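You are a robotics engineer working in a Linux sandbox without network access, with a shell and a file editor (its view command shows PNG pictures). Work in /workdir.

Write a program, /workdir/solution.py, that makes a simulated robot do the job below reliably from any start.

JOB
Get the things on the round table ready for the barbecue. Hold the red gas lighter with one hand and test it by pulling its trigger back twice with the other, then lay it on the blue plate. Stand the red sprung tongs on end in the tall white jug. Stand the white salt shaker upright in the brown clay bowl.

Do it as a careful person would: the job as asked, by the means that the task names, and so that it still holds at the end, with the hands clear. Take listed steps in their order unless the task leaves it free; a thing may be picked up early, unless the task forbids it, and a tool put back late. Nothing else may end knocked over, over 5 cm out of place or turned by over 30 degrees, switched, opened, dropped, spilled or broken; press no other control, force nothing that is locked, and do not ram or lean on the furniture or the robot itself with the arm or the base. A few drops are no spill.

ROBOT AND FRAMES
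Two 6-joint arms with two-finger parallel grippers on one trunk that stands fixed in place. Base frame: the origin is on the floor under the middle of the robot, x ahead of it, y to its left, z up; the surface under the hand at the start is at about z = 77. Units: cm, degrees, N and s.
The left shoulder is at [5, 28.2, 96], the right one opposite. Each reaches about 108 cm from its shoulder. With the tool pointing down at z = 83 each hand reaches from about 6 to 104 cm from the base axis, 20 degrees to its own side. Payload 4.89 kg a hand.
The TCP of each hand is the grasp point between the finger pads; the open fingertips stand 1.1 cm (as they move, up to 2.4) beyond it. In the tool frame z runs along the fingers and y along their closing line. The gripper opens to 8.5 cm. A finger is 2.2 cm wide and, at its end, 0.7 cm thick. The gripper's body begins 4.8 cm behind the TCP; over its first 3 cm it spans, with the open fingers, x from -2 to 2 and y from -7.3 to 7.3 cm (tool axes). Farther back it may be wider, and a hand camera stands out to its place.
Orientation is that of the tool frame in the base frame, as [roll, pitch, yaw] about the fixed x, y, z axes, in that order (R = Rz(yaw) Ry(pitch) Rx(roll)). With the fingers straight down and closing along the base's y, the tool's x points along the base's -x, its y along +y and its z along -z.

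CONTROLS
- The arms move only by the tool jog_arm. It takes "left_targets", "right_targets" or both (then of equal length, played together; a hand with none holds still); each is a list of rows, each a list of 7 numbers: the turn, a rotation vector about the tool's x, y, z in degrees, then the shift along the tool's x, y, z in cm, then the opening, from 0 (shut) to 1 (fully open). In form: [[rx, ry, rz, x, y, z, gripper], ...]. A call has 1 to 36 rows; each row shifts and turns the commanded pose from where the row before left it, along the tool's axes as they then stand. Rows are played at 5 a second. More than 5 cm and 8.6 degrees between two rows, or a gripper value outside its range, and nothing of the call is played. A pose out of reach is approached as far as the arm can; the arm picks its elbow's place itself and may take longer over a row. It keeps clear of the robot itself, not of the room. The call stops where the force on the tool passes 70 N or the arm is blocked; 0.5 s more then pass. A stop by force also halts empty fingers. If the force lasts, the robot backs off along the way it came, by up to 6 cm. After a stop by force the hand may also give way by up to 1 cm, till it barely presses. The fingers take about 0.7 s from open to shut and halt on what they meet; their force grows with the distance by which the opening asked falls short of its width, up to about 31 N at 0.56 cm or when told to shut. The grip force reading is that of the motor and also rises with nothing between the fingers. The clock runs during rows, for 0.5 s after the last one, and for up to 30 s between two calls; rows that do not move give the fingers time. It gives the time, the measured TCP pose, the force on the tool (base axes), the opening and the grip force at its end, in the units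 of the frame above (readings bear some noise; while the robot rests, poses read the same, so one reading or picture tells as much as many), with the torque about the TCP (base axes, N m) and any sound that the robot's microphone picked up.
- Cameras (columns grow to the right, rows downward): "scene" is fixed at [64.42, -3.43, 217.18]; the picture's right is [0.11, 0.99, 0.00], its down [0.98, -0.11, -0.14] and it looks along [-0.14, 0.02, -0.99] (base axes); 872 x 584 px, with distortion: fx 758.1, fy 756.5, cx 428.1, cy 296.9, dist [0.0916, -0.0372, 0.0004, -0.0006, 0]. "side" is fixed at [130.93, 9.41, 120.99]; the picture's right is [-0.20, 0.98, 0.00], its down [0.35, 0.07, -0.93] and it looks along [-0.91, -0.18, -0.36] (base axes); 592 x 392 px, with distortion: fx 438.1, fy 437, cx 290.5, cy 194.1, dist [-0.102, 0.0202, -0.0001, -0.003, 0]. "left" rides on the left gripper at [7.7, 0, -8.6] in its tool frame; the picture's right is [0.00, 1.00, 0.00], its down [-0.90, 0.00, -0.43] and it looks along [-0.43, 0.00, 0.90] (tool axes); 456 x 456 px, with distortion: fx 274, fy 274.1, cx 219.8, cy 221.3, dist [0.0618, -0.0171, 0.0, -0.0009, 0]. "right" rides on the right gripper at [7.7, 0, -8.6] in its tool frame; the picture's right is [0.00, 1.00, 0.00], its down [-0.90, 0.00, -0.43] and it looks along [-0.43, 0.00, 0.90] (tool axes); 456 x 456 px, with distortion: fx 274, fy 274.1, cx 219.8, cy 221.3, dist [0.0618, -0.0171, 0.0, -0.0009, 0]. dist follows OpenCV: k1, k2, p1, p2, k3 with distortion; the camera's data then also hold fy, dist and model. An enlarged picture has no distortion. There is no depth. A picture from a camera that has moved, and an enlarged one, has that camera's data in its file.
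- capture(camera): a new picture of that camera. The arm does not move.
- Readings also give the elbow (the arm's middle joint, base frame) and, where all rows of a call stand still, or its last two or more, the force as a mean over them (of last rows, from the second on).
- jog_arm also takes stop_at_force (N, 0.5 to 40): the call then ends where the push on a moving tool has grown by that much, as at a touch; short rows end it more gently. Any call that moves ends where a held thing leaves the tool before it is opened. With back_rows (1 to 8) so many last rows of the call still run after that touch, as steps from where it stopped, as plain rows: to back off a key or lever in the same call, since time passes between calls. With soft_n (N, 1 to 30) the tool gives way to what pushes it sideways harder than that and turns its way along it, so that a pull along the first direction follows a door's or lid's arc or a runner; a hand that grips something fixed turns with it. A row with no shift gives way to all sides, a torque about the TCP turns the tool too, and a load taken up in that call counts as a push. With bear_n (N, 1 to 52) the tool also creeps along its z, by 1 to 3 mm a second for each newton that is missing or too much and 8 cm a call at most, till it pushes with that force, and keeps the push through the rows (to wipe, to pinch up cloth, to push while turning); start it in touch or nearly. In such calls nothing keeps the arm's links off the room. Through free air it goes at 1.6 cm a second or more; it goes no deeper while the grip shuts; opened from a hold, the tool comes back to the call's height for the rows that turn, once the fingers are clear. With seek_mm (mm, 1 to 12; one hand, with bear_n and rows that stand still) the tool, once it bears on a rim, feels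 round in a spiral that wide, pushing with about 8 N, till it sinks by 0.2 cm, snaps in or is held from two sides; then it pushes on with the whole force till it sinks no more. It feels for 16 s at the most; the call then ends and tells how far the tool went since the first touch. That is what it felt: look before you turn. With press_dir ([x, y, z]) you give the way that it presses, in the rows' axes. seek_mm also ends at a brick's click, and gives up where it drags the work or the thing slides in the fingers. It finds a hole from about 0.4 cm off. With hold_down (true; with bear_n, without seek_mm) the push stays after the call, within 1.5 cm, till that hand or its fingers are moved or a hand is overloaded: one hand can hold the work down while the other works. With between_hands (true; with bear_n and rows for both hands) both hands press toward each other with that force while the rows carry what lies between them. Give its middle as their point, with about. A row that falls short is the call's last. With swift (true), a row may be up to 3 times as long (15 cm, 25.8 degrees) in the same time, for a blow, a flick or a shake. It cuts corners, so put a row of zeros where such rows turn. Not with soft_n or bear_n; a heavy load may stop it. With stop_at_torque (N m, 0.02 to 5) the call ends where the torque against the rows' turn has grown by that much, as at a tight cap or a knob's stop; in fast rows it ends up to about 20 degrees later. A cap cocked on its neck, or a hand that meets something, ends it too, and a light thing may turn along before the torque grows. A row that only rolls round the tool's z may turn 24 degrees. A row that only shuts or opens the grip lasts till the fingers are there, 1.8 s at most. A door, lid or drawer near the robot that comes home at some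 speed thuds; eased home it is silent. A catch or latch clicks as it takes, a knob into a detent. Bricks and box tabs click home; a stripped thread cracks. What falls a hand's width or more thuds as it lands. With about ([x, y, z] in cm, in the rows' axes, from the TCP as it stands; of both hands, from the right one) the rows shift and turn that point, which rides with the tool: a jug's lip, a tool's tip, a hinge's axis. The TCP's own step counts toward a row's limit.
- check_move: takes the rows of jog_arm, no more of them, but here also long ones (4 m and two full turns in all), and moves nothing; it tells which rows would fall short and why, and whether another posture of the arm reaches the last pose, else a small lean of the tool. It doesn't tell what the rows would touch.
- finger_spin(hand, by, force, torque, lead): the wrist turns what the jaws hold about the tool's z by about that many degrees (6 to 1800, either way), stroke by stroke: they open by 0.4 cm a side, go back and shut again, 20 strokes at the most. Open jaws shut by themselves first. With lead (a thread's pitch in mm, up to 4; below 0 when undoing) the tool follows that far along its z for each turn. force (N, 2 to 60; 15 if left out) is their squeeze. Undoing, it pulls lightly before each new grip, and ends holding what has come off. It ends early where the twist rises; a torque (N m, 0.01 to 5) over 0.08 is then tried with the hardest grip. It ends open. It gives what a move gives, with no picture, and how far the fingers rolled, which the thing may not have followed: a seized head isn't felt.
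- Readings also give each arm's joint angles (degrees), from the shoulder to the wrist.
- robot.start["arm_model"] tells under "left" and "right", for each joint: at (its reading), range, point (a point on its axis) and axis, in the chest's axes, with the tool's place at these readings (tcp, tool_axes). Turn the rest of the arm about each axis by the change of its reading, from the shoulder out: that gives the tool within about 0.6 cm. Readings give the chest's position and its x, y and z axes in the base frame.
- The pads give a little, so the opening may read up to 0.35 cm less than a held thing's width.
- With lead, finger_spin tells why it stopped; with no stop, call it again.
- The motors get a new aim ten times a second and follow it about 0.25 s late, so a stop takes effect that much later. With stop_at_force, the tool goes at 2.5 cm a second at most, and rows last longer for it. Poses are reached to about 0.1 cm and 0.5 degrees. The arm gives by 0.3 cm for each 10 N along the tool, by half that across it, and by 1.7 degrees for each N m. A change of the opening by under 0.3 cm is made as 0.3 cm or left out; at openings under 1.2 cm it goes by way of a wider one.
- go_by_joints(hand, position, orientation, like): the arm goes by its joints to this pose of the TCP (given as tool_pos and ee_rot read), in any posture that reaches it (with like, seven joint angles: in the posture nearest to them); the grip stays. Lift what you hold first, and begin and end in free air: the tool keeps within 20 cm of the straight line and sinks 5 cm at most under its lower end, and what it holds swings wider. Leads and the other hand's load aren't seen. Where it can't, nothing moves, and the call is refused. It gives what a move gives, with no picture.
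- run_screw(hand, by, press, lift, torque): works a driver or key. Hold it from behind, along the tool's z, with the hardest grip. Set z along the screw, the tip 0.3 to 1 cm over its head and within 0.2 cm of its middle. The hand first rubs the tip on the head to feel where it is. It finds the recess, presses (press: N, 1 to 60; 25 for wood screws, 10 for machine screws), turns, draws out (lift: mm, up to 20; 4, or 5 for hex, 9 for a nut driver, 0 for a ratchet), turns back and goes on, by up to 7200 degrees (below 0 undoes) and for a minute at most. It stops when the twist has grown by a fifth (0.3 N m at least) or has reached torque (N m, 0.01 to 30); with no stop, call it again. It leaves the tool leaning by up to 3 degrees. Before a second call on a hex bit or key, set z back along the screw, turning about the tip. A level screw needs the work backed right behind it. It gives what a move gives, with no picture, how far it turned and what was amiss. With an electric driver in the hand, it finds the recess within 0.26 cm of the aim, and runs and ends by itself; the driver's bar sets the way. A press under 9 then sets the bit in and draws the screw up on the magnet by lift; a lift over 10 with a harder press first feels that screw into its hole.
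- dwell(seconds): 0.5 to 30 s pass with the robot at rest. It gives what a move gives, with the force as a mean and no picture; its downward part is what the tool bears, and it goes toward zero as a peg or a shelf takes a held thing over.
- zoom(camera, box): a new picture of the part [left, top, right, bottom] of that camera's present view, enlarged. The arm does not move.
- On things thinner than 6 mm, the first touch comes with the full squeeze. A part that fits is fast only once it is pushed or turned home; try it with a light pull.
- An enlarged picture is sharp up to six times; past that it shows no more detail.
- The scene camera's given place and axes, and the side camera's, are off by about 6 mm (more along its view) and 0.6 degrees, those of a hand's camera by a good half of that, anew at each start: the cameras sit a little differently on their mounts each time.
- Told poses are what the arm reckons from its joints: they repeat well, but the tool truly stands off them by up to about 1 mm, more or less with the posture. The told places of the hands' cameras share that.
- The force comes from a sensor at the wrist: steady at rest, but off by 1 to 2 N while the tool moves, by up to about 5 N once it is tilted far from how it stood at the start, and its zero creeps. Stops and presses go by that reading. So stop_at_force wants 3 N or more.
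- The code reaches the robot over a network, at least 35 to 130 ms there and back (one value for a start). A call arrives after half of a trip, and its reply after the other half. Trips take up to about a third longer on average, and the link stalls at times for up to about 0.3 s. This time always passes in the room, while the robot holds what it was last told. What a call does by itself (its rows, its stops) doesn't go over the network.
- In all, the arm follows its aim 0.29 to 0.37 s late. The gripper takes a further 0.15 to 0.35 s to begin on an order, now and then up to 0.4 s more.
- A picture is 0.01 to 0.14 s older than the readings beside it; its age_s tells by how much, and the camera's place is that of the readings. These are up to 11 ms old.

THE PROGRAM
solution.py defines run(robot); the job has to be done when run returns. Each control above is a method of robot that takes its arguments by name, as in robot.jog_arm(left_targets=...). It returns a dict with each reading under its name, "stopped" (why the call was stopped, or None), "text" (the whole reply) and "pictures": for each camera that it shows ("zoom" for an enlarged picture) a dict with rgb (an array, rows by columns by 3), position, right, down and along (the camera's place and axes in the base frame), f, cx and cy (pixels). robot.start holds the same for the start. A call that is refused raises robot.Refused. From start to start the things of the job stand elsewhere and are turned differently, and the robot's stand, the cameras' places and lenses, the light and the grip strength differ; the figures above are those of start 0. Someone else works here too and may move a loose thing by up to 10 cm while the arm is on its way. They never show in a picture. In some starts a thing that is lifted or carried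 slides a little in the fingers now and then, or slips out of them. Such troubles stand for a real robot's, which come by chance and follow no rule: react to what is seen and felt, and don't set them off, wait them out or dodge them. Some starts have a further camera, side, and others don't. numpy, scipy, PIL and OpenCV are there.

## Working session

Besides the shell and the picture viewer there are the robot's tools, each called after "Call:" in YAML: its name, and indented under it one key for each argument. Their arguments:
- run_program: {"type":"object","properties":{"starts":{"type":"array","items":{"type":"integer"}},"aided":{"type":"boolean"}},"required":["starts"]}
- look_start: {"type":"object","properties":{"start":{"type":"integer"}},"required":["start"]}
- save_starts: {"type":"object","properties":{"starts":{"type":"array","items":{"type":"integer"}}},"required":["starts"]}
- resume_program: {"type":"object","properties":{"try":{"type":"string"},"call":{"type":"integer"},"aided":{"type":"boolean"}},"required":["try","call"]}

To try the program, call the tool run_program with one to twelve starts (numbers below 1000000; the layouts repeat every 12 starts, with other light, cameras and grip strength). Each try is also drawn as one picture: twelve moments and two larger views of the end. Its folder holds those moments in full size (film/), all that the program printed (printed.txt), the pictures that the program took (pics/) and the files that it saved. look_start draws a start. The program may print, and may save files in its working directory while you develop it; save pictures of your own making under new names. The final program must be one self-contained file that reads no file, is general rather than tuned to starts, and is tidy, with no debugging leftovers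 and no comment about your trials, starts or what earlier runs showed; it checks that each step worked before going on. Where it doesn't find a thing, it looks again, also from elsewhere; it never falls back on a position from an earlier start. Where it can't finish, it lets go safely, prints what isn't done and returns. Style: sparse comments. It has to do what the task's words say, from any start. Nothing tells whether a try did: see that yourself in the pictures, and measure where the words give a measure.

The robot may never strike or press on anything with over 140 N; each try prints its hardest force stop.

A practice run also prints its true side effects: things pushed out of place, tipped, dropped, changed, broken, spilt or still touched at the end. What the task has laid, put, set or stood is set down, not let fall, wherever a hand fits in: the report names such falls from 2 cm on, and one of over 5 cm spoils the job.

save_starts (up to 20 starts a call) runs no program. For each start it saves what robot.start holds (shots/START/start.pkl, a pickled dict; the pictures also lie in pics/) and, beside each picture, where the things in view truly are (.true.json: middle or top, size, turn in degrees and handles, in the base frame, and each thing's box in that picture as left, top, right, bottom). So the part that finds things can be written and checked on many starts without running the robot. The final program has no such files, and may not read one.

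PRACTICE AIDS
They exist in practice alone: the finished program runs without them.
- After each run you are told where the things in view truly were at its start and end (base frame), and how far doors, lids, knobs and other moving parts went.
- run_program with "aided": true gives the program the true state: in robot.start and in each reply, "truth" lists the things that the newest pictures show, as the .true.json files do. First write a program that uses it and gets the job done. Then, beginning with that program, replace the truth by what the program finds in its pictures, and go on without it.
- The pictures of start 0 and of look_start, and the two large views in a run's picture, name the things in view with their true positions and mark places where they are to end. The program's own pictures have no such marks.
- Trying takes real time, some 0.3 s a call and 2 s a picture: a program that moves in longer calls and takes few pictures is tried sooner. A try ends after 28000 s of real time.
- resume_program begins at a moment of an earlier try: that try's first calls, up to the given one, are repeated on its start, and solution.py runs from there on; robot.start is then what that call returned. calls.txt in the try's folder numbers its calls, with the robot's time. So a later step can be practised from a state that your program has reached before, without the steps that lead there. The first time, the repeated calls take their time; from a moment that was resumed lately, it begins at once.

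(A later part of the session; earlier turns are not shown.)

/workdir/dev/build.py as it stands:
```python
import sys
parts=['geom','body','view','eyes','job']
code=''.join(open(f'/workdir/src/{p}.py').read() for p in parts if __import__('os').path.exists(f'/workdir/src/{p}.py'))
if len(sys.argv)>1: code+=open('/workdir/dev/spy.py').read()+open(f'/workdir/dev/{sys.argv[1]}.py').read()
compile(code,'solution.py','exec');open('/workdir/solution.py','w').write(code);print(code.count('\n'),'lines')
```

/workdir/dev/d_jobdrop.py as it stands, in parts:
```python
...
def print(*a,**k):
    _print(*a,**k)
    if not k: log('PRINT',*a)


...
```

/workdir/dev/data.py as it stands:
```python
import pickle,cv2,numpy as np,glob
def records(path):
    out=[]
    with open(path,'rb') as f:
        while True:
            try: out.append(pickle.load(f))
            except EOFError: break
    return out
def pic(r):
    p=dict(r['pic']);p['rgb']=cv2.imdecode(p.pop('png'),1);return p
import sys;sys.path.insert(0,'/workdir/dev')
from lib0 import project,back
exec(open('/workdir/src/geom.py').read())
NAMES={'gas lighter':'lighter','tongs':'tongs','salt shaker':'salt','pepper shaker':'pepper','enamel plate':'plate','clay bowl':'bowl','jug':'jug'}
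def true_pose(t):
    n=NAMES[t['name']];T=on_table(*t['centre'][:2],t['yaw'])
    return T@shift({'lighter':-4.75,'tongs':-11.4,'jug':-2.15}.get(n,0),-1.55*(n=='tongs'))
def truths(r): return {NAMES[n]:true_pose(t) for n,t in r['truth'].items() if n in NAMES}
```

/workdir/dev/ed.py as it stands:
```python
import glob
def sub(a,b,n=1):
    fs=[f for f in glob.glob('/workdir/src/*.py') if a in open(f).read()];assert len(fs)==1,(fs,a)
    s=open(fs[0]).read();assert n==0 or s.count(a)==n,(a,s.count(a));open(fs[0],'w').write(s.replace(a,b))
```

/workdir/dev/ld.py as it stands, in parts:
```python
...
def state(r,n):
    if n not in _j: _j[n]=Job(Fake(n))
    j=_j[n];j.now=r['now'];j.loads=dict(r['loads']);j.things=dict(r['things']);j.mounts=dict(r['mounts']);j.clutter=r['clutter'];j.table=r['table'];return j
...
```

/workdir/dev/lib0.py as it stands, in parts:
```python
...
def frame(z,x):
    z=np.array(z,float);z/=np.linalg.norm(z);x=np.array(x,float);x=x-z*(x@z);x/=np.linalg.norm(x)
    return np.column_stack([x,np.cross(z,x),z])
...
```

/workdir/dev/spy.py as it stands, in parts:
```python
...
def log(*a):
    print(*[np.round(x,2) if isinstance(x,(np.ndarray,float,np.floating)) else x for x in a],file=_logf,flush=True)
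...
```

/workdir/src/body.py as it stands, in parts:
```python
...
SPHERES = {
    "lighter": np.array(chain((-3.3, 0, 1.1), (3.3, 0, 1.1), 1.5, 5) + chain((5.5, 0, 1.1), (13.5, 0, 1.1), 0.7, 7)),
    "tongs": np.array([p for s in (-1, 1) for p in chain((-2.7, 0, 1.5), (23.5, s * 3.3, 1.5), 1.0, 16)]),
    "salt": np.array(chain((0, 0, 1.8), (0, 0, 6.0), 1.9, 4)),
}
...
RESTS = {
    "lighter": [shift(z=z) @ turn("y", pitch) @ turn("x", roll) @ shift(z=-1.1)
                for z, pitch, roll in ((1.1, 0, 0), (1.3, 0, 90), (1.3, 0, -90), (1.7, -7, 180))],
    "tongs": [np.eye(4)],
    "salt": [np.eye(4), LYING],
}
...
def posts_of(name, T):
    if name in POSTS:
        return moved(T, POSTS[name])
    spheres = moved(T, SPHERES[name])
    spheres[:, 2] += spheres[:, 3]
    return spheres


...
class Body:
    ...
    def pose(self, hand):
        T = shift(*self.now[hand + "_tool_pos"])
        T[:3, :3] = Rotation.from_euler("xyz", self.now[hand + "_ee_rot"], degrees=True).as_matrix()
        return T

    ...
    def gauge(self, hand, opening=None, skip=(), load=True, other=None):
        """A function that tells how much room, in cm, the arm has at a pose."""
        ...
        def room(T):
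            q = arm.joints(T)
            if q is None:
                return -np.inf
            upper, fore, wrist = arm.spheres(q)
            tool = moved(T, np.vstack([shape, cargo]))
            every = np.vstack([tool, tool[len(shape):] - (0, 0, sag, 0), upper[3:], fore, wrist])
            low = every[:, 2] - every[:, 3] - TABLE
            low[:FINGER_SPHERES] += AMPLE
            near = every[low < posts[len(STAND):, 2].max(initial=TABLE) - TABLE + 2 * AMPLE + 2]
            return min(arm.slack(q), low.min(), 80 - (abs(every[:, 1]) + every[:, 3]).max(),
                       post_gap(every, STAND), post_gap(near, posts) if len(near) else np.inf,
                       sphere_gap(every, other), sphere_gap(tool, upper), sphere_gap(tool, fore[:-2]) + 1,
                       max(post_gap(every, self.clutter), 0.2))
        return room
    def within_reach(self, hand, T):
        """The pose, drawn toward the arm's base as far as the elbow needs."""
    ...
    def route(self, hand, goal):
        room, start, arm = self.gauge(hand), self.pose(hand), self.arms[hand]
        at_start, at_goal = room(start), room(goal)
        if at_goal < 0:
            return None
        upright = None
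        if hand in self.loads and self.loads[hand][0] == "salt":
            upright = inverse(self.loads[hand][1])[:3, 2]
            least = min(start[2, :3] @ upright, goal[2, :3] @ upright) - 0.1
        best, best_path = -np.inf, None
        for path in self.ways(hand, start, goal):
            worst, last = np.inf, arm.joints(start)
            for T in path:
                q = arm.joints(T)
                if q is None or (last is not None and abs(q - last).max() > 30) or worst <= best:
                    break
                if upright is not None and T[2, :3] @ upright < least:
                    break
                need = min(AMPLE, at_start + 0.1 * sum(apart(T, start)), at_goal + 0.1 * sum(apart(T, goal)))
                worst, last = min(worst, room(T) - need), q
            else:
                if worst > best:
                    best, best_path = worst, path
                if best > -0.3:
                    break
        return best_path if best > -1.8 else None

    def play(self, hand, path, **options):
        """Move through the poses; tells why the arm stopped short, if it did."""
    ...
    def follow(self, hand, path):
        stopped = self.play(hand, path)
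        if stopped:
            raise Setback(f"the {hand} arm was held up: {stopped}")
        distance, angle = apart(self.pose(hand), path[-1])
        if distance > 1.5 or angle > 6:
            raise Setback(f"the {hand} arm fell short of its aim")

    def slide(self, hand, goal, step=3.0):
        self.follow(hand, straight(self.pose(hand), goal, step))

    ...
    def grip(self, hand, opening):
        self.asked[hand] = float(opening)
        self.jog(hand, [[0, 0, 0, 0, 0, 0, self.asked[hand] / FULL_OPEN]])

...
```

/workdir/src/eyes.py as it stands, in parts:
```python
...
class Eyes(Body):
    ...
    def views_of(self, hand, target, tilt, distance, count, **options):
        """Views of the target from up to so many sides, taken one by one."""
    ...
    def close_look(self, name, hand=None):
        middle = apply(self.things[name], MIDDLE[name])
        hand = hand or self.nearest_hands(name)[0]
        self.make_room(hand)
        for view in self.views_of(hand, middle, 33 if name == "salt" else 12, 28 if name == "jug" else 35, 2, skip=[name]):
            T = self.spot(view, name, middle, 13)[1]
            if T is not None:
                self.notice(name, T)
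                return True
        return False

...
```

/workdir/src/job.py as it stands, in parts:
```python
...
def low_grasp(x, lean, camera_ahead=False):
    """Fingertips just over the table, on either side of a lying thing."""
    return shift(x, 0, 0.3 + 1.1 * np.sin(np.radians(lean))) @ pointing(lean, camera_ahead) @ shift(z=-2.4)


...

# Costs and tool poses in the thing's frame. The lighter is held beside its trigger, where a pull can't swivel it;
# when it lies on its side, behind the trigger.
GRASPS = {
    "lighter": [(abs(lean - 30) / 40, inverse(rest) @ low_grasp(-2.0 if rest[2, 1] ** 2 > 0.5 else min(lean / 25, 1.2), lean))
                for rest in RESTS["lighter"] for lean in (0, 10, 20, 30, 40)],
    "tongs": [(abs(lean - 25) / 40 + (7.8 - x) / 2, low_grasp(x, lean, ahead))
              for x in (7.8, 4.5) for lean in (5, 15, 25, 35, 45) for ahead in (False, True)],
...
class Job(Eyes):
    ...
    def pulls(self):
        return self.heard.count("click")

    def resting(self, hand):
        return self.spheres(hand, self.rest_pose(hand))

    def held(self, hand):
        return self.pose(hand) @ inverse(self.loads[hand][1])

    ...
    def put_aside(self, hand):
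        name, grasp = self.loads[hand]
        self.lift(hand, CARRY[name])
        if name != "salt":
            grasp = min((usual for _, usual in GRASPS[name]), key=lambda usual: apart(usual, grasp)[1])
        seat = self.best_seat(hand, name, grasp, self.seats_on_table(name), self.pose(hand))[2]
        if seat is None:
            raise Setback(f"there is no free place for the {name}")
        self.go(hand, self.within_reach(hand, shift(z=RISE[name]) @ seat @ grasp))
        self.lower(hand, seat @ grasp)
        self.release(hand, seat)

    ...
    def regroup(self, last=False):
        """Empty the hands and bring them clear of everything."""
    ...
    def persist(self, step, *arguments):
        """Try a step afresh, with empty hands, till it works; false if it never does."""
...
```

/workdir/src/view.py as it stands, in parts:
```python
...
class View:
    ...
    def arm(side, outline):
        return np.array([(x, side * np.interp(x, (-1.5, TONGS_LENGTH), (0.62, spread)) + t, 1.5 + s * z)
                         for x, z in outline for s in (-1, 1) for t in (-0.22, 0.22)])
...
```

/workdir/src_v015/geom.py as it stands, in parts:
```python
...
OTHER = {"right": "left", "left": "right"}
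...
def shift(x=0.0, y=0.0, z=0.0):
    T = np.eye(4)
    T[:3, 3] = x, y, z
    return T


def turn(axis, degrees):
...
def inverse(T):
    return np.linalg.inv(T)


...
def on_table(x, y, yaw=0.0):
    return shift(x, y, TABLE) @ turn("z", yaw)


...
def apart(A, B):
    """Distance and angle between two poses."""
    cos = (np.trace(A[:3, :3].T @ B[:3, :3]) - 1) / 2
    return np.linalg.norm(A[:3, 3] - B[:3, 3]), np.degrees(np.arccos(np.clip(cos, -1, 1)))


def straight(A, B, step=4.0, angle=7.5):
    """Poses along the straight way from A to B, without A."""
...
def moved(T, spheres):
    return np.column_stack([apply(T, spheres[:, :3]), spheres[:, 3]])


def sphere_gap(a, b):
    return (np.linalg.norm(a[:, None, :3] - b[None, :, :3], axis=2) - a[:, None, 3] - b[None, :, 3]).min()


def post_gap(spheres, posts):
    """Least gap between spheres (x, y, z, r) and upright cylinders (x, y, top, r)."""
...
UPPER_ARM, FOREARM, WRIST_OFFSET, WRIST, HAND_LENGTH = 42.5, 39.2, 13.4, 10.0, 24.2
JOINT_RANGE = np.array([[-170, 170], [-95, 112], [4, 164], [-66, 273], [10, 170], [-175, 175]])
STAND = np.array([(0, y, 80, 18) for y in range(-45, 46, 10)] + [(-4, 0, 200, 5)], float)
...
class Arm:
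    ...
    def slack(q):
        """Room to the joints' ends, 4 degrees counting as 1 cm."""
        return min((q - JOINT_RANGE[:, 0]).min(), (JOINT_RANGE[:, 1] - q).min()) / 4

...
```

```bash
cd /workdir && L() { grep -v "^spot" runs/$1/log.txt | sed 's/np.float64//g; s/array//g' | grep -v "^   held\|fit_held\|stopped: stopped in row [0-9]* (.* hand): the force\|^regroup" | cut -c1-170; }; L 022_start49 | sed -n '/DROP tongs/,$p' | head -70; echo ======; L 022_start50 | sed -n '/DROP salt/,$p'; echo ======; L 022_start46 | sed -n '/DROP tongs/,$p' | head -30
```

```text
DROP tongs tcp [ 60.  33. 116.]
   ** MOVED tongs [62.4, 30.7, 110.1] -20.0 -> [60.9, 34.2, 109.8] 89.0 92 call 124 jog_arm
place ['left'] SETBACK the left arm fell short of its aim call 125
PRINT Setback: the left arm fell short of its aim.
   seat [2.31 2.5 ] [30. 49. 68. 92. 90. -0.]
lower ['left'] ((12.46), [-0.6, -1.0, 1.1]) call 129 t 272.9 cpu 0.0
   ** MOVED tongs [53.1, 0.1, 87.4] 140.0 -> [56.8, -3.9, 78.5] 151.0 0 call 130 jog_arm
release ['left']  call 133 t 279.7 cpu 0.0
put_aside ['left']  call 133 t 279.7 cpu 0.5
locate ['jug'] (([0., 0., 1.]), ([55.8, 47.2, 77. ])) call 137 t 286.3 cpu 0.2
locate ['tongs'] (([0., 0., 1.]), ([67.5, -8. , 77. ])) call 140 t 291.6 cpu 0.7
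inspect ['tongs'] (([-0.01, -0.01,  1.  ]), ([67.3, -7.9, 77.2]), 151, {'centre': [56.8, -3.9, 78.5], 'yaw': 151.0, 'tilt': 0, 'foot_top_z': [77.0, 80.0]}) call 146 t 302
plan ['tongs'] ('right', 25, 'ahead') call 146 t 302.2 cpu 0.4
still_there ['right', 'tongs'] (True, 'tongs 0.3 0.1 0') call 149 t 308.8 cpu 0.1
still_there ['right', 'tongs'] (True, 'tongs 0.3 0.1 0') call 151 t 310.2 cpu 0.1
   ** MOVED tongs [56.8, -3.9, 78.5] 151.0 -> [57.6, -2.5, 78.5] 144.0 0 call 154 jog_arm
pick ['tongs']  call 155 t 322.3 cpu 2.4
   seat [0.37 0.9 ] [ 49.  65.  46. 166.  72. -12.]
vessel_stays ['jug'] (True, 'jug -0.1 -0.0 -0') call 158 t 328.7 cpu 0.0
refit ['right', 'shut tongs'] (True, 25, ([ 6.59, -0.04,  3.46])) call 158 t 328.7 cpu 0.9
lined_up ['right'] True call 158 t 328.7 cpu 1.1
lower ['right'] ((-0.11), [-1.1, 2.9, -0.8]) call 163 t 346.2 cpu 0.0
vessel_stays ['jug'] (None, 'jug -0.1 -0.0 -0') call 164 t 346.2 cpu 0.0
   ** MOVED tongs [55.7, 47.9, 91.0] -154.0 -> [56.8, 46.2, 90.9] -109.0 90 call 165 jog_arm
   ** MOVED tongs [56.8, 46.2, 90.9] -109.0 -> [56.7, 45.9, 90.9] 71.0 91 call 166 jog_arm
release ['right']  call 168 t 353.2 cpu 0.0
place ['right']  call 168 t 353.2 cpu 1.4
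vessel_stays ['jug'] (True, 'jug -0.1 -0.0 -0') call 171 t 361.2 cpu 0.0
in_place ['tongs'] True call 171 t 361.2 cpu 0.2
locate ['bowl'] (([0., 0., 1.]), ([81.2, -6.3, 77. ])) call 174 t 366.6 cpu 0.2
plan ['salt'] ('right', 15, 'behind') call 174 t 366.6 cpu 1.3
locate ['salt', 'right'] (([0., 0., 1.]), ([ 96.2, -14.2,  77. ])) call 176 t 369.9 cpu 0.3
plan ['salt'] ('right', 15, 'behind') call 176 t 369.9 cpu 1.7
still_there ['right', 'salt'] (True, 'salt -0.1 -0.1') call 179 t 375.2 cpu 0.1
still_there ['right', 'salt'] (True, 'salt -0.1 -0.2') call 181 t 376.7 cpu 0.1
pick ['salt']  call 185 t 384.7 cpu 3.6
   seat [1.36 1.46] [ 15.  49.  71. 134.  86. -15.]
   heard thud call 186 -0.0
DROP salt tcp [81. -6. 95.]
place ['right'] SETBACK the salt slipped out of the right hand call 188
PRINT Setback: the salt slipped out of the right hand.
locate ['bowl'] (([0., 0., 1.]), ([81.2, -6.3, 77. ])) call 194 t 404.2 cpu 0.2
locate ['salt'] (([0., 0., 1.]), ([82.1, -6.6, 77. ])) call 198 t 412.5 cpu 1.5
plan ['salt'] ('right', 0, 'behind') call 198 t 412.5 cpu 3.1
still_there ['right', 'salt'] (True, 'salt 0.4 -0.1') call 201 t 422.0 cpu 0.1
still_there ['right', 'salt'] (True, 'salt 0.5 -0.0') call 203 t 423.4 cpu 0.1
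pick ['salt']  call 207 t 431.2 cpu 4.9
   seat [1.48 1.5 ] [  16.   55.   53.  109.   90. -144.]
vessel_stays ['bowl'] (True, 'bowl 0.3 -0.1') call 210 t 437.1 cpu 0.0
lined_up ['right'] True call 210 t 437.1 cpu 0.3
lower ['right'] ((-0.5), [-0.5, -0.7, 1.7]) call 214 t 448.7 cpu 0.0
vessel_stays ['bowl'] (True, 'bowl 0.3 -0.1') call 215 t 448.7 cpu 0.0
release ['right']  call 219 t 455.4 cpu 0.0
place ['right']  call 219 t 455.4 cpu 0.5
vessel_stays ['bowl'] (True, 'bowl 0.3 -0.1') call 222 t 464.7 cpu 0.0
in_place ['salt'] True call 222 t 464.7 cpu 0.3
PRINT All done.
======
DROP salt tcp [ 90. -13.  94.]
lower ['right'] SETBACK the salt slipped out of the right hand call 177
place ['right'] SETBACK the salt slipped out of the right hand call 177
PRINT Setback: the salt slipped out of the right hand.
locate ['bowl'] (([0., 0., 1.]), ([ 90.6, -13. ,  77. ])) call 184 t 381.9 cpu 0.2
locate ['salt'] (([0., 0., 1.]), ([ 89.7, -12.3,  77. ])) call 188 t 391.3 cpu 1.4
plan ['salt'] ('right', 15, 'behind') call 188 t 391.3 cpu 1.3
still_there ['right', 'salt'] (True, 'salt 0.5 0.2') call 191 t 397.7 cpu 0.1
still_there ['right', 'salt'] (True, 'salt 0.6 0.4') call 193 t 399.2 cpu 0.1
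pick ['salt']  call 197 t 407.2 cpu 3.0
   seat [1.5  1.51] [ 14.  62.  44. 115. 102.  53.]
vessel_stays ['bowl'] (True, 'bowl -0.2 -0.3') call 200 t 413.3 cpu 0.0
lined_up ['right'] True call 200 t 413.3 cpu 0.2
lower ['right'] ((-0.53), [1.5, -0.7, 1.6]) call 204 t 425.1 cpu 0.0
vessel_stays ['bowl'] (True, 'bowl -0.2 -0.3') call 205 t 425.1 cpu 0.0
release ['right']  call 209 t 431.5 cpu 0.0
place ['right']  call 209 t 431.5 cpu 0.5
vessel_stays ['bowl'] (True, 'bowl -0.2 -0.3') call 212 t 438.8 cpu 0.0
in_place ['salt'] True call 212 t 438.8 cpu 0.3
PRINT All done.
======
DROP tongs tcp [ 68.  19. 115.]
   ** MOVED tongs [95.0, 38.0, 69.3] -36.0 -> [115.1, 17.2, 3.7] 123.0 91 call 109 jog_arm
   heard thud, thud call 109 -0.0
pick ['tongs'] SETBACK the tongs slipped out of the left hand call 110
PRINT Setback: the tongs slipped out of the left hand.
locate ['jug'] (([0., 0., 1.]), ([94.9,  9.1, 77. ])) call 115 t 250.4 cpu 0.2
vessel_stays ['jug'] (True, 'jug 0.0 -0.2 6') call 117 t 252.8 cpu 0.0
vessel_stays ['jug'] (True, 'jug 0.0 -0.2 6') call 119 t 257.0 cpu 0.0
vessel_stays ['jug'] (True, 'jug 0.0 -0.2 6') call 121 t 259.1 cpu 0.0
in_place ['tongs'] False call 121 t 259.1 cpu 0.6
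locate ['tongs'] SETBACK the tongs is nowhere to be seen call 142
pick ['tongs'] SETBACK the tongs is nowhere to be seen call 142
PRINT Setback: the tongs is nowhere to be seen.
locate ['jug'] SETBACK the jug is nowhere to be seen call 163
PRINT Setback: the jug is nowhere to be seen.
locate ['jug'] SETBACK the jug is nowhere to be seen call 184
PRINT Setback: the jug is nowhere to be seen.
locate ['jug'] SETBACK the jug is nowhere to be seen call 205
PRINT Setback: the jug is nowhere to be seen.
locate ['jug'] SETBACK the jug is nowhere to be seen call 226
PRINT Setback: the jug is nowhere to be seen.
locate ['jug'] SETBACK the jug is nowhere to be seen call 248
PRINT Setback: the jug is nowhere to be seen.
locate ['jug'] SETBACK the jug is nowhere to be seen call 269
PRINT Setback: the jug is nowhere to be seen.
locate ['bowl'] (([0., 0., 1.]), ([ 85.1, -27.2,  77. ])) call 275 t 495.5 cpu 0.2
plan ['salt'] ('right', 40, 'ahead') call 275 t 495.5 cpu 0.4
locate ['salt', 'right'] (([0., 0., 1.]), ([110.7, -57.2,  77. ])) call 277 t 499.4 cpu 0.3
plan ['salt'] ('right', 40, 'ahead') call 277 t 499.4 cpu 0.3
still_there ['right', 'salt'] (True, 'salt -0.2 -0.1') call 280 t 506.9 cpu 0.1
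```

View /workdir/runs/022_start46/film.png

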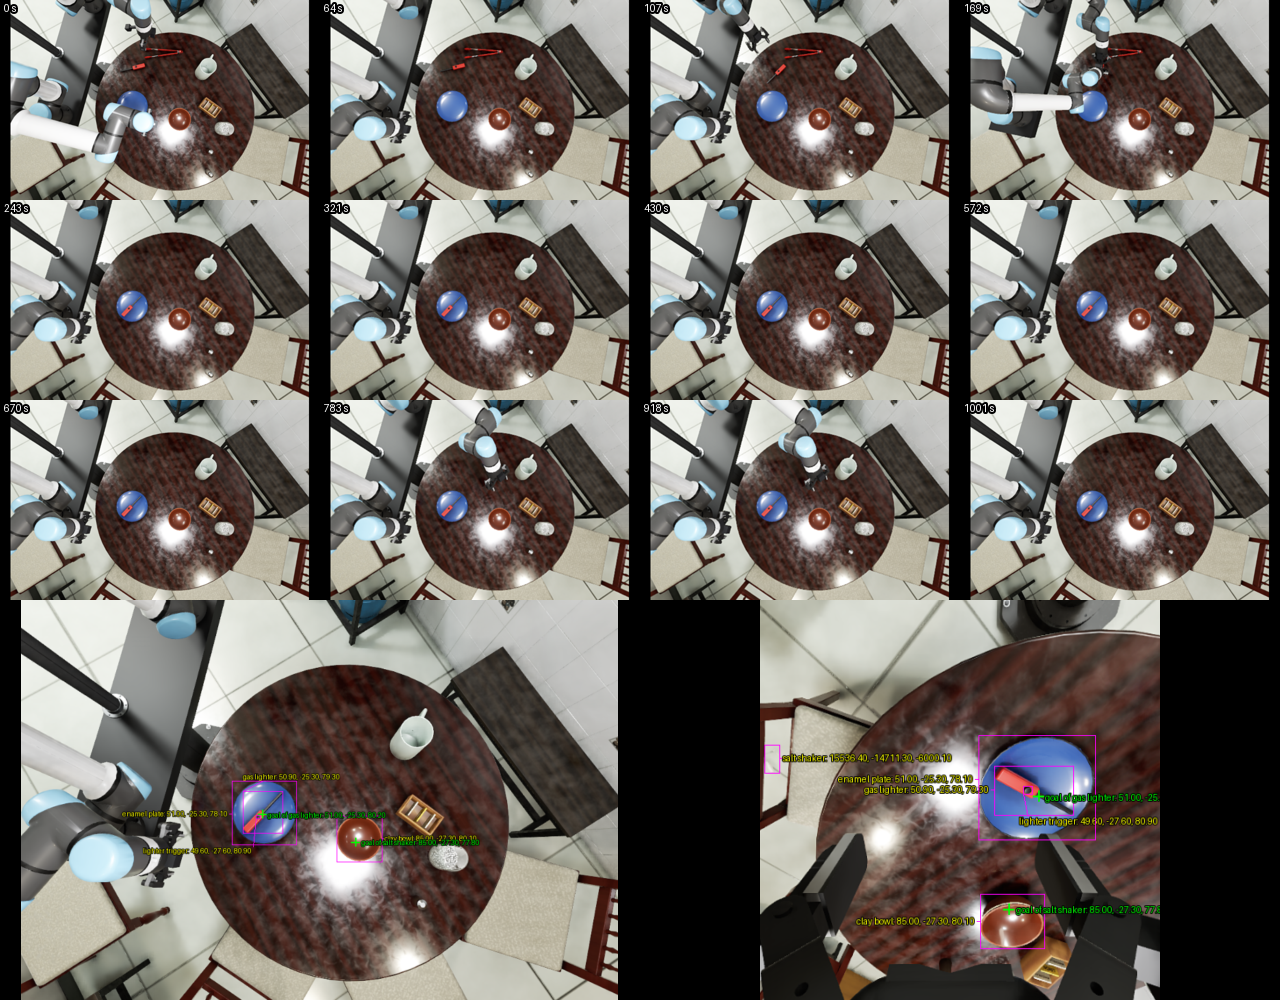

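```bash
cd /workdir && L() { grep -v "^spot" runs/$1/log.txt | sed 's/np.float64//g; s/array//g' | grep -v "^   held\|fit_held\|stopped: stopped in row [0-9]* (.* hand): the force\|^regroup\|^vessel\|^release\|^lined" | cut -c1-190; }; L 022_start48 | sed -n '/DROP/,$p' | head -90;  grep "held gas" runs/022_start45/log.txt | tail -3; grep -n "held gas\|MOVED" runs/022_start47/log.txt | head -3
```

```text
DROP lighter tcp [ 51. -33.  85.]
lower ['right'] SETBACK the lighter slipped out of the right hand call 57
place ['right'] SETBACK the lighter slipped out of the right hand call 57
PRINT Setback: the lighter slipped out of the right hand.
locate ['plate'] (([0., 0., 1.]), ([ 52.9, -29. ,  77. ])) call 65 t 142.6 cpu 0.2
locate ['lighter'] (([0., 0., 1.]), ([ 50.2, -29.5,  78. ])) call 69 t 148.3 cpu 1.1
inspect ['lighter'] (([-0.75,  0.65, -0.1 ]), ([ 50.9, -30.4,  79.1]), 49, {'centre': [53.0, -26.0, 79.3], 'yaw': 49.0, 'tilt': 90, 'foot_top_z': [77.4, 81.1]}) call 75 t 156.8 cpu 2.9
plan ['lighter'] ('right', 90, 'behind') call 75 t 156.8 cpu 0.8
still_there ['right', 'lighter'] (False, 'lighter 0.0 -1.3 0') call 78 t 166.0 cpu 0.1
pick ['lighter'] SETBACK lost sight of the lighter on the way there call 78
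PRINT Setback: lost sight of the lighter on the way there.
locate ['plate'] (([0., 0., 1.]), ([ 52.9, -29. ,  77. ])) call 84 t 175.2 cpu 0.2
locate ['lighter'] (([0., 0., 1.]), ([ 50.1, -29.5,  78. ])) call 86 t 176.4 cpu 0.4
inspect ['lighter'] (([-0.74,  0.66, -0.13]), ([ 50.8, -30.5,  79.2]), 49, {'centre': [53.0, -26.0, 79.3], 'yaw': 49.0, 'tilt': 90, 'foot_top_z': [77.4, 81.1]}) call 92 t 184.3 cpu 3.8
plan ['lighter'] ('left', 90, 'behind') call 92 t 184.3 cpu 1.1
still_there ['left', 'lighter'] (True, 'lighter -0.2 -1.3 -1') call 96 t 202.6 cpu 0.1
still_there ['left', 'lighter'] (True, 'lighter -0.0 -1.4 -1') call 98 t 203.9 cpu 0.1
   ** MOVED gas lighter [53.0, -26.0, 79.3] 49.0 -> [53.3, -26.3, 79.3] 48.0 97 call 101 jog_arm
pick ['lighter']  call 102 t 210.5 cpu 8.6
   seat [0.56 0.62] [ 61.  70.  31.  95. 119. 102.]
lower ['left'] ((0.17), [1.1, -0.2, 1.0]) call 109 t 224.7 cpu 0.0
place ['left']  call 114 t 231.2 cpu 1.1
in_place ['lighter'] True call 117 t 240.3 cpu 0.3
plan ['salt'] ('right', 0, 'behind') call 117 t 240.3 cpu 4.0
locate ['jug'] (([0., 0., 1.]), ([53., 30., 77.])) call 120 t 247.7 cpu 0.2
plan ['tongs'] ('right', 25, 'ahead') call 120 t 247.7 cpu 0.6
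locate ['tongs', 'right'] (([0., 0., 1.]), ([46.8, 19.1, 77. ])) call 123 t 253.7 cpu 0.8
plan ['tongs'] ('right', 25, 'ahead') call 123 t 253.7 cpu 0.6
still_there ['right', 'tongs'] (True, 'tongs -0.0 0.2 -0') call 126 t 258.3 cpu 0.1
still_there ['right', 'tongs'] (True, 'tongs -0.0 0.2 -0') call 128 t 259.6 cpu 0.1
   ** MOVED tongs [38.1, 11.2, 78.5] -146.0 -> [37.2, 12.5, 78.5] -154.0 0 call 131 jog_arm
pick ['tongs']  call 132 t 272.1 cpu 2.4
   seat [0.33 0.86] [ 47.  44.  87. 188.  88.  -1.]
   ** MOVED jug [51.3, 30.6, 85.0] 159.0 -> [50.8, 31.5, 85.0] 153.0 0 call 133 jog_arm
DROP tongs tcp [ 52.  29. 117.]
   ** MOVED tongs [60.2, 35.2, 91.0] -114.0 -> [70.2, 27.8, 78.5] -92.0 0 call 134 jog_arm
   ** MOVED jug [50.8, 31.5, 85.0] 153.0 -> [50.6, 31.2, 85.0] 151.0 0 call 134 jog_arm
place ['right'] SETBACK the tongs slipped out of the right hand call 135
PRINT Setback: the tongs slipped out of the right hand.
locate ['jug'] (([0., 0., 1.]), ([52.2, 30.3, 77. ])) call 140 t 288.4 cpu 0.2
in_place ['tongs'] False call 146 t 302.2 cpu 0.6
locate ['tongs'] (([0., 0., 1.]), ([69. , 39.1, 77. ])) call 150 t 311.6 cpu 2.4
inspect ['tongs'] (([-0.04, -0.01,  1.  ]), ([69.2, 39.2, 76.7]), -92, {'centre': [70.2, 27.8, 78.5], 'yaw': -92.0, 'tilt': 0, 'foot_top_z': [77.0, 80.0]}) call 156 t 319.4 cpu 1.1
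plan ['tongs'] ('left', 25, 'behind') call 156 t 319.4 cpu 0.7
still_there ['left', 'tongs'] (True, 'tongs 0.1 0.2 -0') call 159 t 324.7 cpu 0.1
still_there ['left', 'tongs'] (True, 'tongs 0.1 0.2 -0') call 161 t 325.9 cpu 0.1
   ** MOVED tongs [70.2, 27.8, 78.5] -92.0 -> [68.6, 27.9, 78.5] -100.0 3 call 164 jog_arm
pick ['tongs']  call 165 t 338.1 cpu 4.4
   seat [0.45 0.9 ] [ 20.  22.  99.  84. 137. -44.]
refit ['left', 'shut tongs'] (True, 25, ([ 7.11, -0.  ,  2.56])) call 168 t 345.2 cpu 0.8
lower ['left'] ((0.53), [-0.7, 2.0, 2.7]) call 173 t 360.6 cpu 0.1
   ** MOVED tongs [51.7, 31.1, 91.0] -123.0 -> [53.2, 31.0, 90.9] -80.0 86 call 175 jog_arm
   ** MOVED tongs [53.2, 31.0, 90.9] -80.0 -> [53.3, 30.3, 90.9] -80.0 89 call 176 jog_arm
   ** MOVED tongs [53.3, 30.3, 90.9] -80.0 -> [53.4, 30.0, 90.8] -8.0 90 call 177 jog_arm
place ['left']  call 178 t 367.1 cpu 1.3
in_place ['tongs'] True call 181 t 373.9 cpu 0.2
locate ['bowl'] (([0., 0., 1.]), ([62.4,  6.8, 77. ])) call 183 t 376.6 cpu 0.1
plan ['salt'] ('right', 0, 'behind') call 183 t 376.6 cpu 3.8
locate ['salt', 'right'] (([0., 0., 1.]), ([ 82.2, -13.9,  77. ])) call 186 t 386.5 cpu 0.4
plan ['salt'] ('right', 0, 'behind') call 186 t 386.5 cpu 3.8
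still_there ['right', 'salt'] (True, 'salt 0.0 0.2') call 190 t 394.7 cpu 0.1
still_there ['right', 'salt'] (True, 'salt -0.0 0.2') call 192 t 396.1 cpu 0.1
pick ['salt']  call 196 t 403.1 cpu 8.2
   seat [1.53 1.58] [ 31.  43.  76. 119.  90.  11.]
DROP salt tcp [ 80. -11.  95.]
place ['right'] SETBACK the salt slipped out of the right hand call 199
PRINT Setback: the salt slipped out of the right hand.
locate ['bowl'] (([0., 0., 1.]), ([62.2,  6.8, 77. ])) call 205 t 418.3 cpu 0.2
locate ['salt'] (([0., 0., 1.]), ([ 82.1, -13.9,  77. ])) call 209 t 425.5 cpu 1.1
plan ['salt'] ('right', 0, 'ahead') call 209 t 425.5 cpu 3.1
still_there ['right', 'salt'] (True, 'salt 0.1 -0.4') call 213 t 436.7 cpu 0.1
still_there ['right', 'salt'] (True, 'salt 0.1 -0.3') call 215 t 438.1 cpu 0.1
pick ['salt']  call 219 t 445.4 cpu 4.5
   seat [1.55 1.6 ] [ 31.  43.  76. 119.  90. 161.]
lower ['right'] ((-0.03), [-0.5, 0.0, 1.8]) call 226 t 460.9 cpu 0.0
place ['right']  call 231 t 467.1 cpu 0.5
in_place ['salt'] True call 234 t 472.8 cpu 0.2
PRINT All done.
   held gas lighter [ 8.01  2.11 -3.14] tilt 90 believed 0.0 z [77.4, 81.2] open 8.51 0.0 t 146.9 call 69
   held gas lighter [ 8.01  2.11 -3.14] tilt 90 believed 0.0 z [77.4, 81.2] open 0.0 16.7 t 149.6 call 71
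   held gas lighter [4.37 3.12 2.93] tilt 174 believed 95.0 z [77.7, 81.2] open 0.0 15.5 t 199.1 call 99
7:   held gas lighter [ 4.14  1.08 -2.69] tilt 90 believed 0.0 z [77.0, 79.6] open 0.0 35.2 t 79.7 call 33
68:   ** MOVED tongs [39.9, 14.6, 78.5] -90.0 -> [38.3, 14.6, 78.5] -97.0 0 call 155 jog_arm
73:   ** MOVED jug [67.7, 30.3, 85.0] -62.0 -> [67.0, 30.4, 85.3] -62.0 3 call 157 jog_arm
```

```bash
cd /workdir && cat > /tmp/t5.py <<'E'
exec(open('/workdir/dev/ld.py').read())
R=records('/workdir/runs/022_start47/data.pkl');r=[x for x in R if x['call']>49][0];j=state(r,47)
r=[x for x in R if x['call']<=49][-1];P=on_table(47.1,6.2,-27)@RESTS['lighter'][1];print(P[:3,2]);j.things['lighter']=P
rest=RESTS['lighter'][1]
for x in (-3,-2,-1,0,3.7):
  for op in (5.0,3.8):
    print(x,op,[(h[0],lean,round(j.gauge(h,op,skip=['lighter'],other=j.resting(OTHER[h]))(P@inverse(rest)@low_grasp(x,lean)),1)) for h in ('right','left') for lean in (-20,0,20,30,40)])
print({k:round(post_gap(moved(P,SPHERES['lighter']),posts_of(k,T)),1) for k,T in j.things.items()})
E
python3 /tmp/t5.py | sed 's/np.float64//g' | cut -c1-220
```

```text
[-0.45 -0.89  0.  ]
-3 5.0 [('r', -20, (0.1)), ('r', 0, (-0.4)), ('r', 20, (-0.7)), ('r', 30, (-0.7)), ('r', 40, (-0.9)), ('l', -20, (0.1)), ('l', 0, (-0.4)), ('l', 20, (-0.7)), ('l', 30, (-0.7)), ('l', 40, (-0.9))]
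-3 3.8 [('r', -20, (0.3)), ('r', 0, (-0.2)), ('r', 20, (-0.8)), ('r', 30, (-0.9)), ('r', 40, (-1.0)), ('l', -20, (0.3)), ('l', 0, (-0.2)), ('l', 20, (-0.8)), ('l', 30, (-0.9)), ('l', 40, (-1.0))]
-2 5.0 [('r', -20, (0.9)), ('r', 0, (0.3)), ('r', 20, (-0.1)), ('r', 30, (-0.4)), ('r', 40, (-0.7)), ('l', -20, (0.9)), ('l', 0, (0.3)), ('l', 20, (-0.1)), ('l', 30, (-0.4)), ('l', 40, (-0.7))]
-2 3.8 [('r', -20, (1.2)), ('r', 0, (0.7)), ('r', 20, (0.1)), ('r', 30, (-0.2)), ('r', 40, (-0.4)), ('l', -20, (1.2)), ('l', 0, (0.7)), ('l', 20, (0.1)), ('l', 30, (-0.2)), ('l', 40, (-0.4))]
-1 5.0 [('r', -20, (1.7)), ('r', 0, (1.0)), ('r', 20, (0.5)), ('r', 30, (0.2)), ('r', 40, (0.1)), ('l', -20, (1.7)), ('l', 0, (1.0)), ('l', 20, (0.5)), ('l', 30, (0.2)), ('l', 40, (0.1))]
-1 3.8 [('r', -20, (2.0)), ('r', 0, (1.4)), ('r', 20, (0.9)), ('r', 30, (0.5)), ('r', 40, (0.1)), ('l', -20, (2.0)), ('l', 0, (1.4)), ('l', 20, (0.9)), ('l', 30, (0.5)), ('l', 40, (0.1))]
0 5.0 [('r', -20, (2.5)), ('r', 0, (1.9)), ('r', 20, (1.3)), ('r', 30, (0.9)), ('r', 40, (0.5)), ('l', -20, (2.5)), ('l', 0, (1.9)), ('l', 20, (1.3)), ('l', 30, (0.9)), ('l', 40, (0.5))]
0 3.8 [('r', -20, (2.3)), ('r', 0, (2.2)), ('r', 20, (1.5)), ('r', 30, (1.2)), ('r', 40, (0.8)), ('l', -20, (2.3)), ('l', 0, (2.2)), ('l', 20, (1.5)), ('l', 30, (1.2)), ('l', 40, (0.8))]
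3.7 5.0 [('r', -20, (2.5)), ('r', 0, (3.1)), ('r', 20, (3.3)), ('r', 30, (2.7)), ('r', 40, (0.6)), ('l', -20, (2.5)), ('l', 0, (3.1)), ('l', 20, (3.3)), ('l', 30, (2.7)), ('l', 40, (0.6))]
3.7 3.8 [('r', -20, (2.3)), ('r', 0, (2.9)), ('r', 20, (3.1)), ('r', 30, (2.9)), ('r', 40, (0.6)), ('l', -20, (2.3)), ('l', 0, (2.9)), ('l', 20, (3.1)), ('l', 30, (2.9)), ('l', 40, (0.6))]
{'plate': (14.9), 'bowl': (8.7), 'jug': (25.1), 'tongs': (0.6), 'salt': (37.8), 'pepper': (39.2), 'lighter': (-3.0)}
```

```bash
cd /workdir && python3 - <<'E'
exec(open('dev/ed.py').read())
sub("[4, 164], [-66, 273], [10, 170], [-175, 175]]","[4, 158], [-66, 273], [10, 148], [-175, 175]]")
sub("sphere_gap(tool, upper), sphere_gap(tool, fore[:-2]) + 1,","sphere_gap(tool, upper),\n                       sphere_gap(tool, fore[:-2]) + 1, sphere_gap(tool, wrist[:2]) + 1,")
sub("""                if upright is not None and T[2, :3] @ upright < least:
                    break
""","""                if arm.slack(q) < min(at_start, 0) or (upright is not None and T[2, :3] @ upright < least):
                    break
""")
sub("""        if distance > 1.5 or angle > 6:
            raise""","""        if distance > 1.5 or angle > 6:
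            reached = np.argmin([sum(apart(self.pose(hand), T)) for T in path])
            self.play(hand, path[:reached][::-1][:3])
            raise""")
sub("""        for view in self.views_of(hand, middle, 33 if name == "salt" else 12, 28 if name == "jug" else 35, 2, skip=[name]):
""","""        tilt, distance = {"salt": (33, 35), "jug": (12, 28)}.get(name, (12, 35))
        for view in self.views_of(hand, middle, tilt, distance, 2, skip=[name, "standing tongs"][:1 + (name == "jug")]):
""")
sub('''# Costs and tool poses in the thing's frame. The lighter is held beside its trigger, where a pull can't swivel it;
# when it lies on its side, behind the trigger.
GRASPS = {
    "lighter": [(abs(lean - 30) / 40, inverse(rest) @ low_grasp(-2.0 if rest[2, 1] ** 2 > 0.5 else min(lean / 25, 1.2), lean))
                for rest in RESTS["lighter"] for lean in (0, 10, 20, 30, 40)],
''','''def lighter_grasps(rest):
    """Best beside the trigger, where a pull can't swivel the lighter; well behind it if the lighter lies on its side."""
    for lean in (-20, 0, 10, 20, 30, 40):
        places = (-2.0, -0.5) if abs(rest[2, 1]) > 0.5 else (np.clip(lean / 25, 0, 1.2), -2.0)
        for cost, x in zip((0, 2), places):
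            yield cost + abs(lean - 30) / 40 + (lean < 0), inverse(rest) @ low_grasp(x, lean)


# Costs, and tool poses in the thing's frame.
GRASPS = {
    "lighter": [grasp for rest in RESTS["lighter"] for grasp in lighter_grasps(rest)],
''')
sub("key=lambda usual: apart(usual, grasp)[1])","key=lambda usual: sum(apart(usual, grasp)))")
E
grep -n "standing tongs" src/*.py | cut -c1-160
(timeout 560 python3 dev/mc.py 0 40 > /tmp/n1.txt &  timeout 560 python3 dev/mc.py 48 88 > /tmp/n2.txt; wait); cat /tmp/n1.txt /tmp/n2.txt | wc -l;  cat /tmp/n1.txt /tmp/n2.txt | grep -v "cpu [0-9]* $" | cut -c1-260
```

```text
src/body.py:40:    "standing tongs": np.array([(0, 0, 28.5, 6.5)]),
src/eyes.py:138:        for view in self.views_of(hand, middle, tilt, distance, 2, skip=[name, "standing tongs"][:1 + (name == "jug")]):
src/job.py:217:        for view in self.views_of(hand, target, 25, 38, 3, skip=[name, vessel, "standing tongs"]):
src/job.py:243:            self.things.pop("standing tongs", None)
src/job.py:375:            self.things = {**known, "standing tongs": known["jug"]}
src/job.py:387:        self.things["standing tongs"] = self.things["jug"]
80
4 lay 4 ['plate', 'jug'] FAIL [True, False, True] rows 1481 cpu 12 the right hand can't reach the jug with this grasp. (aside) the left hand can't reach the jug with this grasp. (aside) the right hand can't reach the jug with this grasp. (aside) the right hand
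18 lay 6 ['salt', 'bowl'] FAIL [True, True, False] rows 647 cpu 8 The tongs would bar the way to the salt. neither hand can get at the salt. The tongs would bar the way to the salt. neither hand can get at the salt. The tongs would bar the way to the salt. nei
63 lay 3 ['salt', 'plate'] OK rows 704 cpu 9 The tongs would bar the way to the salt. (aside) 
87 lay 3 ['jug', 'plate'] OK rows 671 cpu 9 The tongs would bar the way to the salt. (aside) 
```

```bash
cd /workdir && python3 - <<'E'
exec(open('dev/ed.py').read())
sub('''skip=[name, "standing tongs"][:1 + (name == "jug")]):''','''skip=[name, "standing tongs"]):''')
E
cat dev/d_job.py > dev/d_tumble.py; tail -2 dev/d_jobdrop.py >> dev/d_tumble.py; cat >> dev/d_tumble.py <<'E'
_rng=np.random.default_rng();_dropped=set()
_lift=Job.lift
def _lift2(s,hand,height):
    name=s.loads[hand][0] if hand in s.loads else None
    if name and name not in _dropped:
        _dropped.add(name);O=s.held(hand);g=s.loads[hand][1]
        if name=='salt':
            T=shift(z=4)@s.pose(hand);s.slide(hand,s.within_reach(hand,T))
            T=s.pose(hand);s.play(hand,straight(T,s.within_reach(hand,shift(-3,0,0)@T@turn('y',_rng.choice([-1,1])*5)@turn('x',_rng.choice([-1,1])*28))))
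        else:
            s.slide(hand,shift(z=7)@s.pose(hand));s.play(hand,straight(s.pose(hand),s.held(hand)@turn('x',_rng.choice([-1,1])*_rng.uniform(50,62))@g))
        _l=s.loads.pop(hand);s.grip(hand,8.5);log('DROP',name);s.play(hand,straight(s.pose(hand),s.pose(hand)@shift(z=-5)));s.grip(hand,0);s.loads[hand]=_l;s.grip(hand,0)
    return _lift(s,hand,height)
Job.lift=_lift2
def run(robot):
    job=Job(robot);job.persist(job.survey)
    print([job.persist(job.bring,name) for name in ('lighter','salt')],job.pulls())
    job.regroup(last=True)
E
python3 dev/build.py d_tumble
```

```text
1520 lines
```

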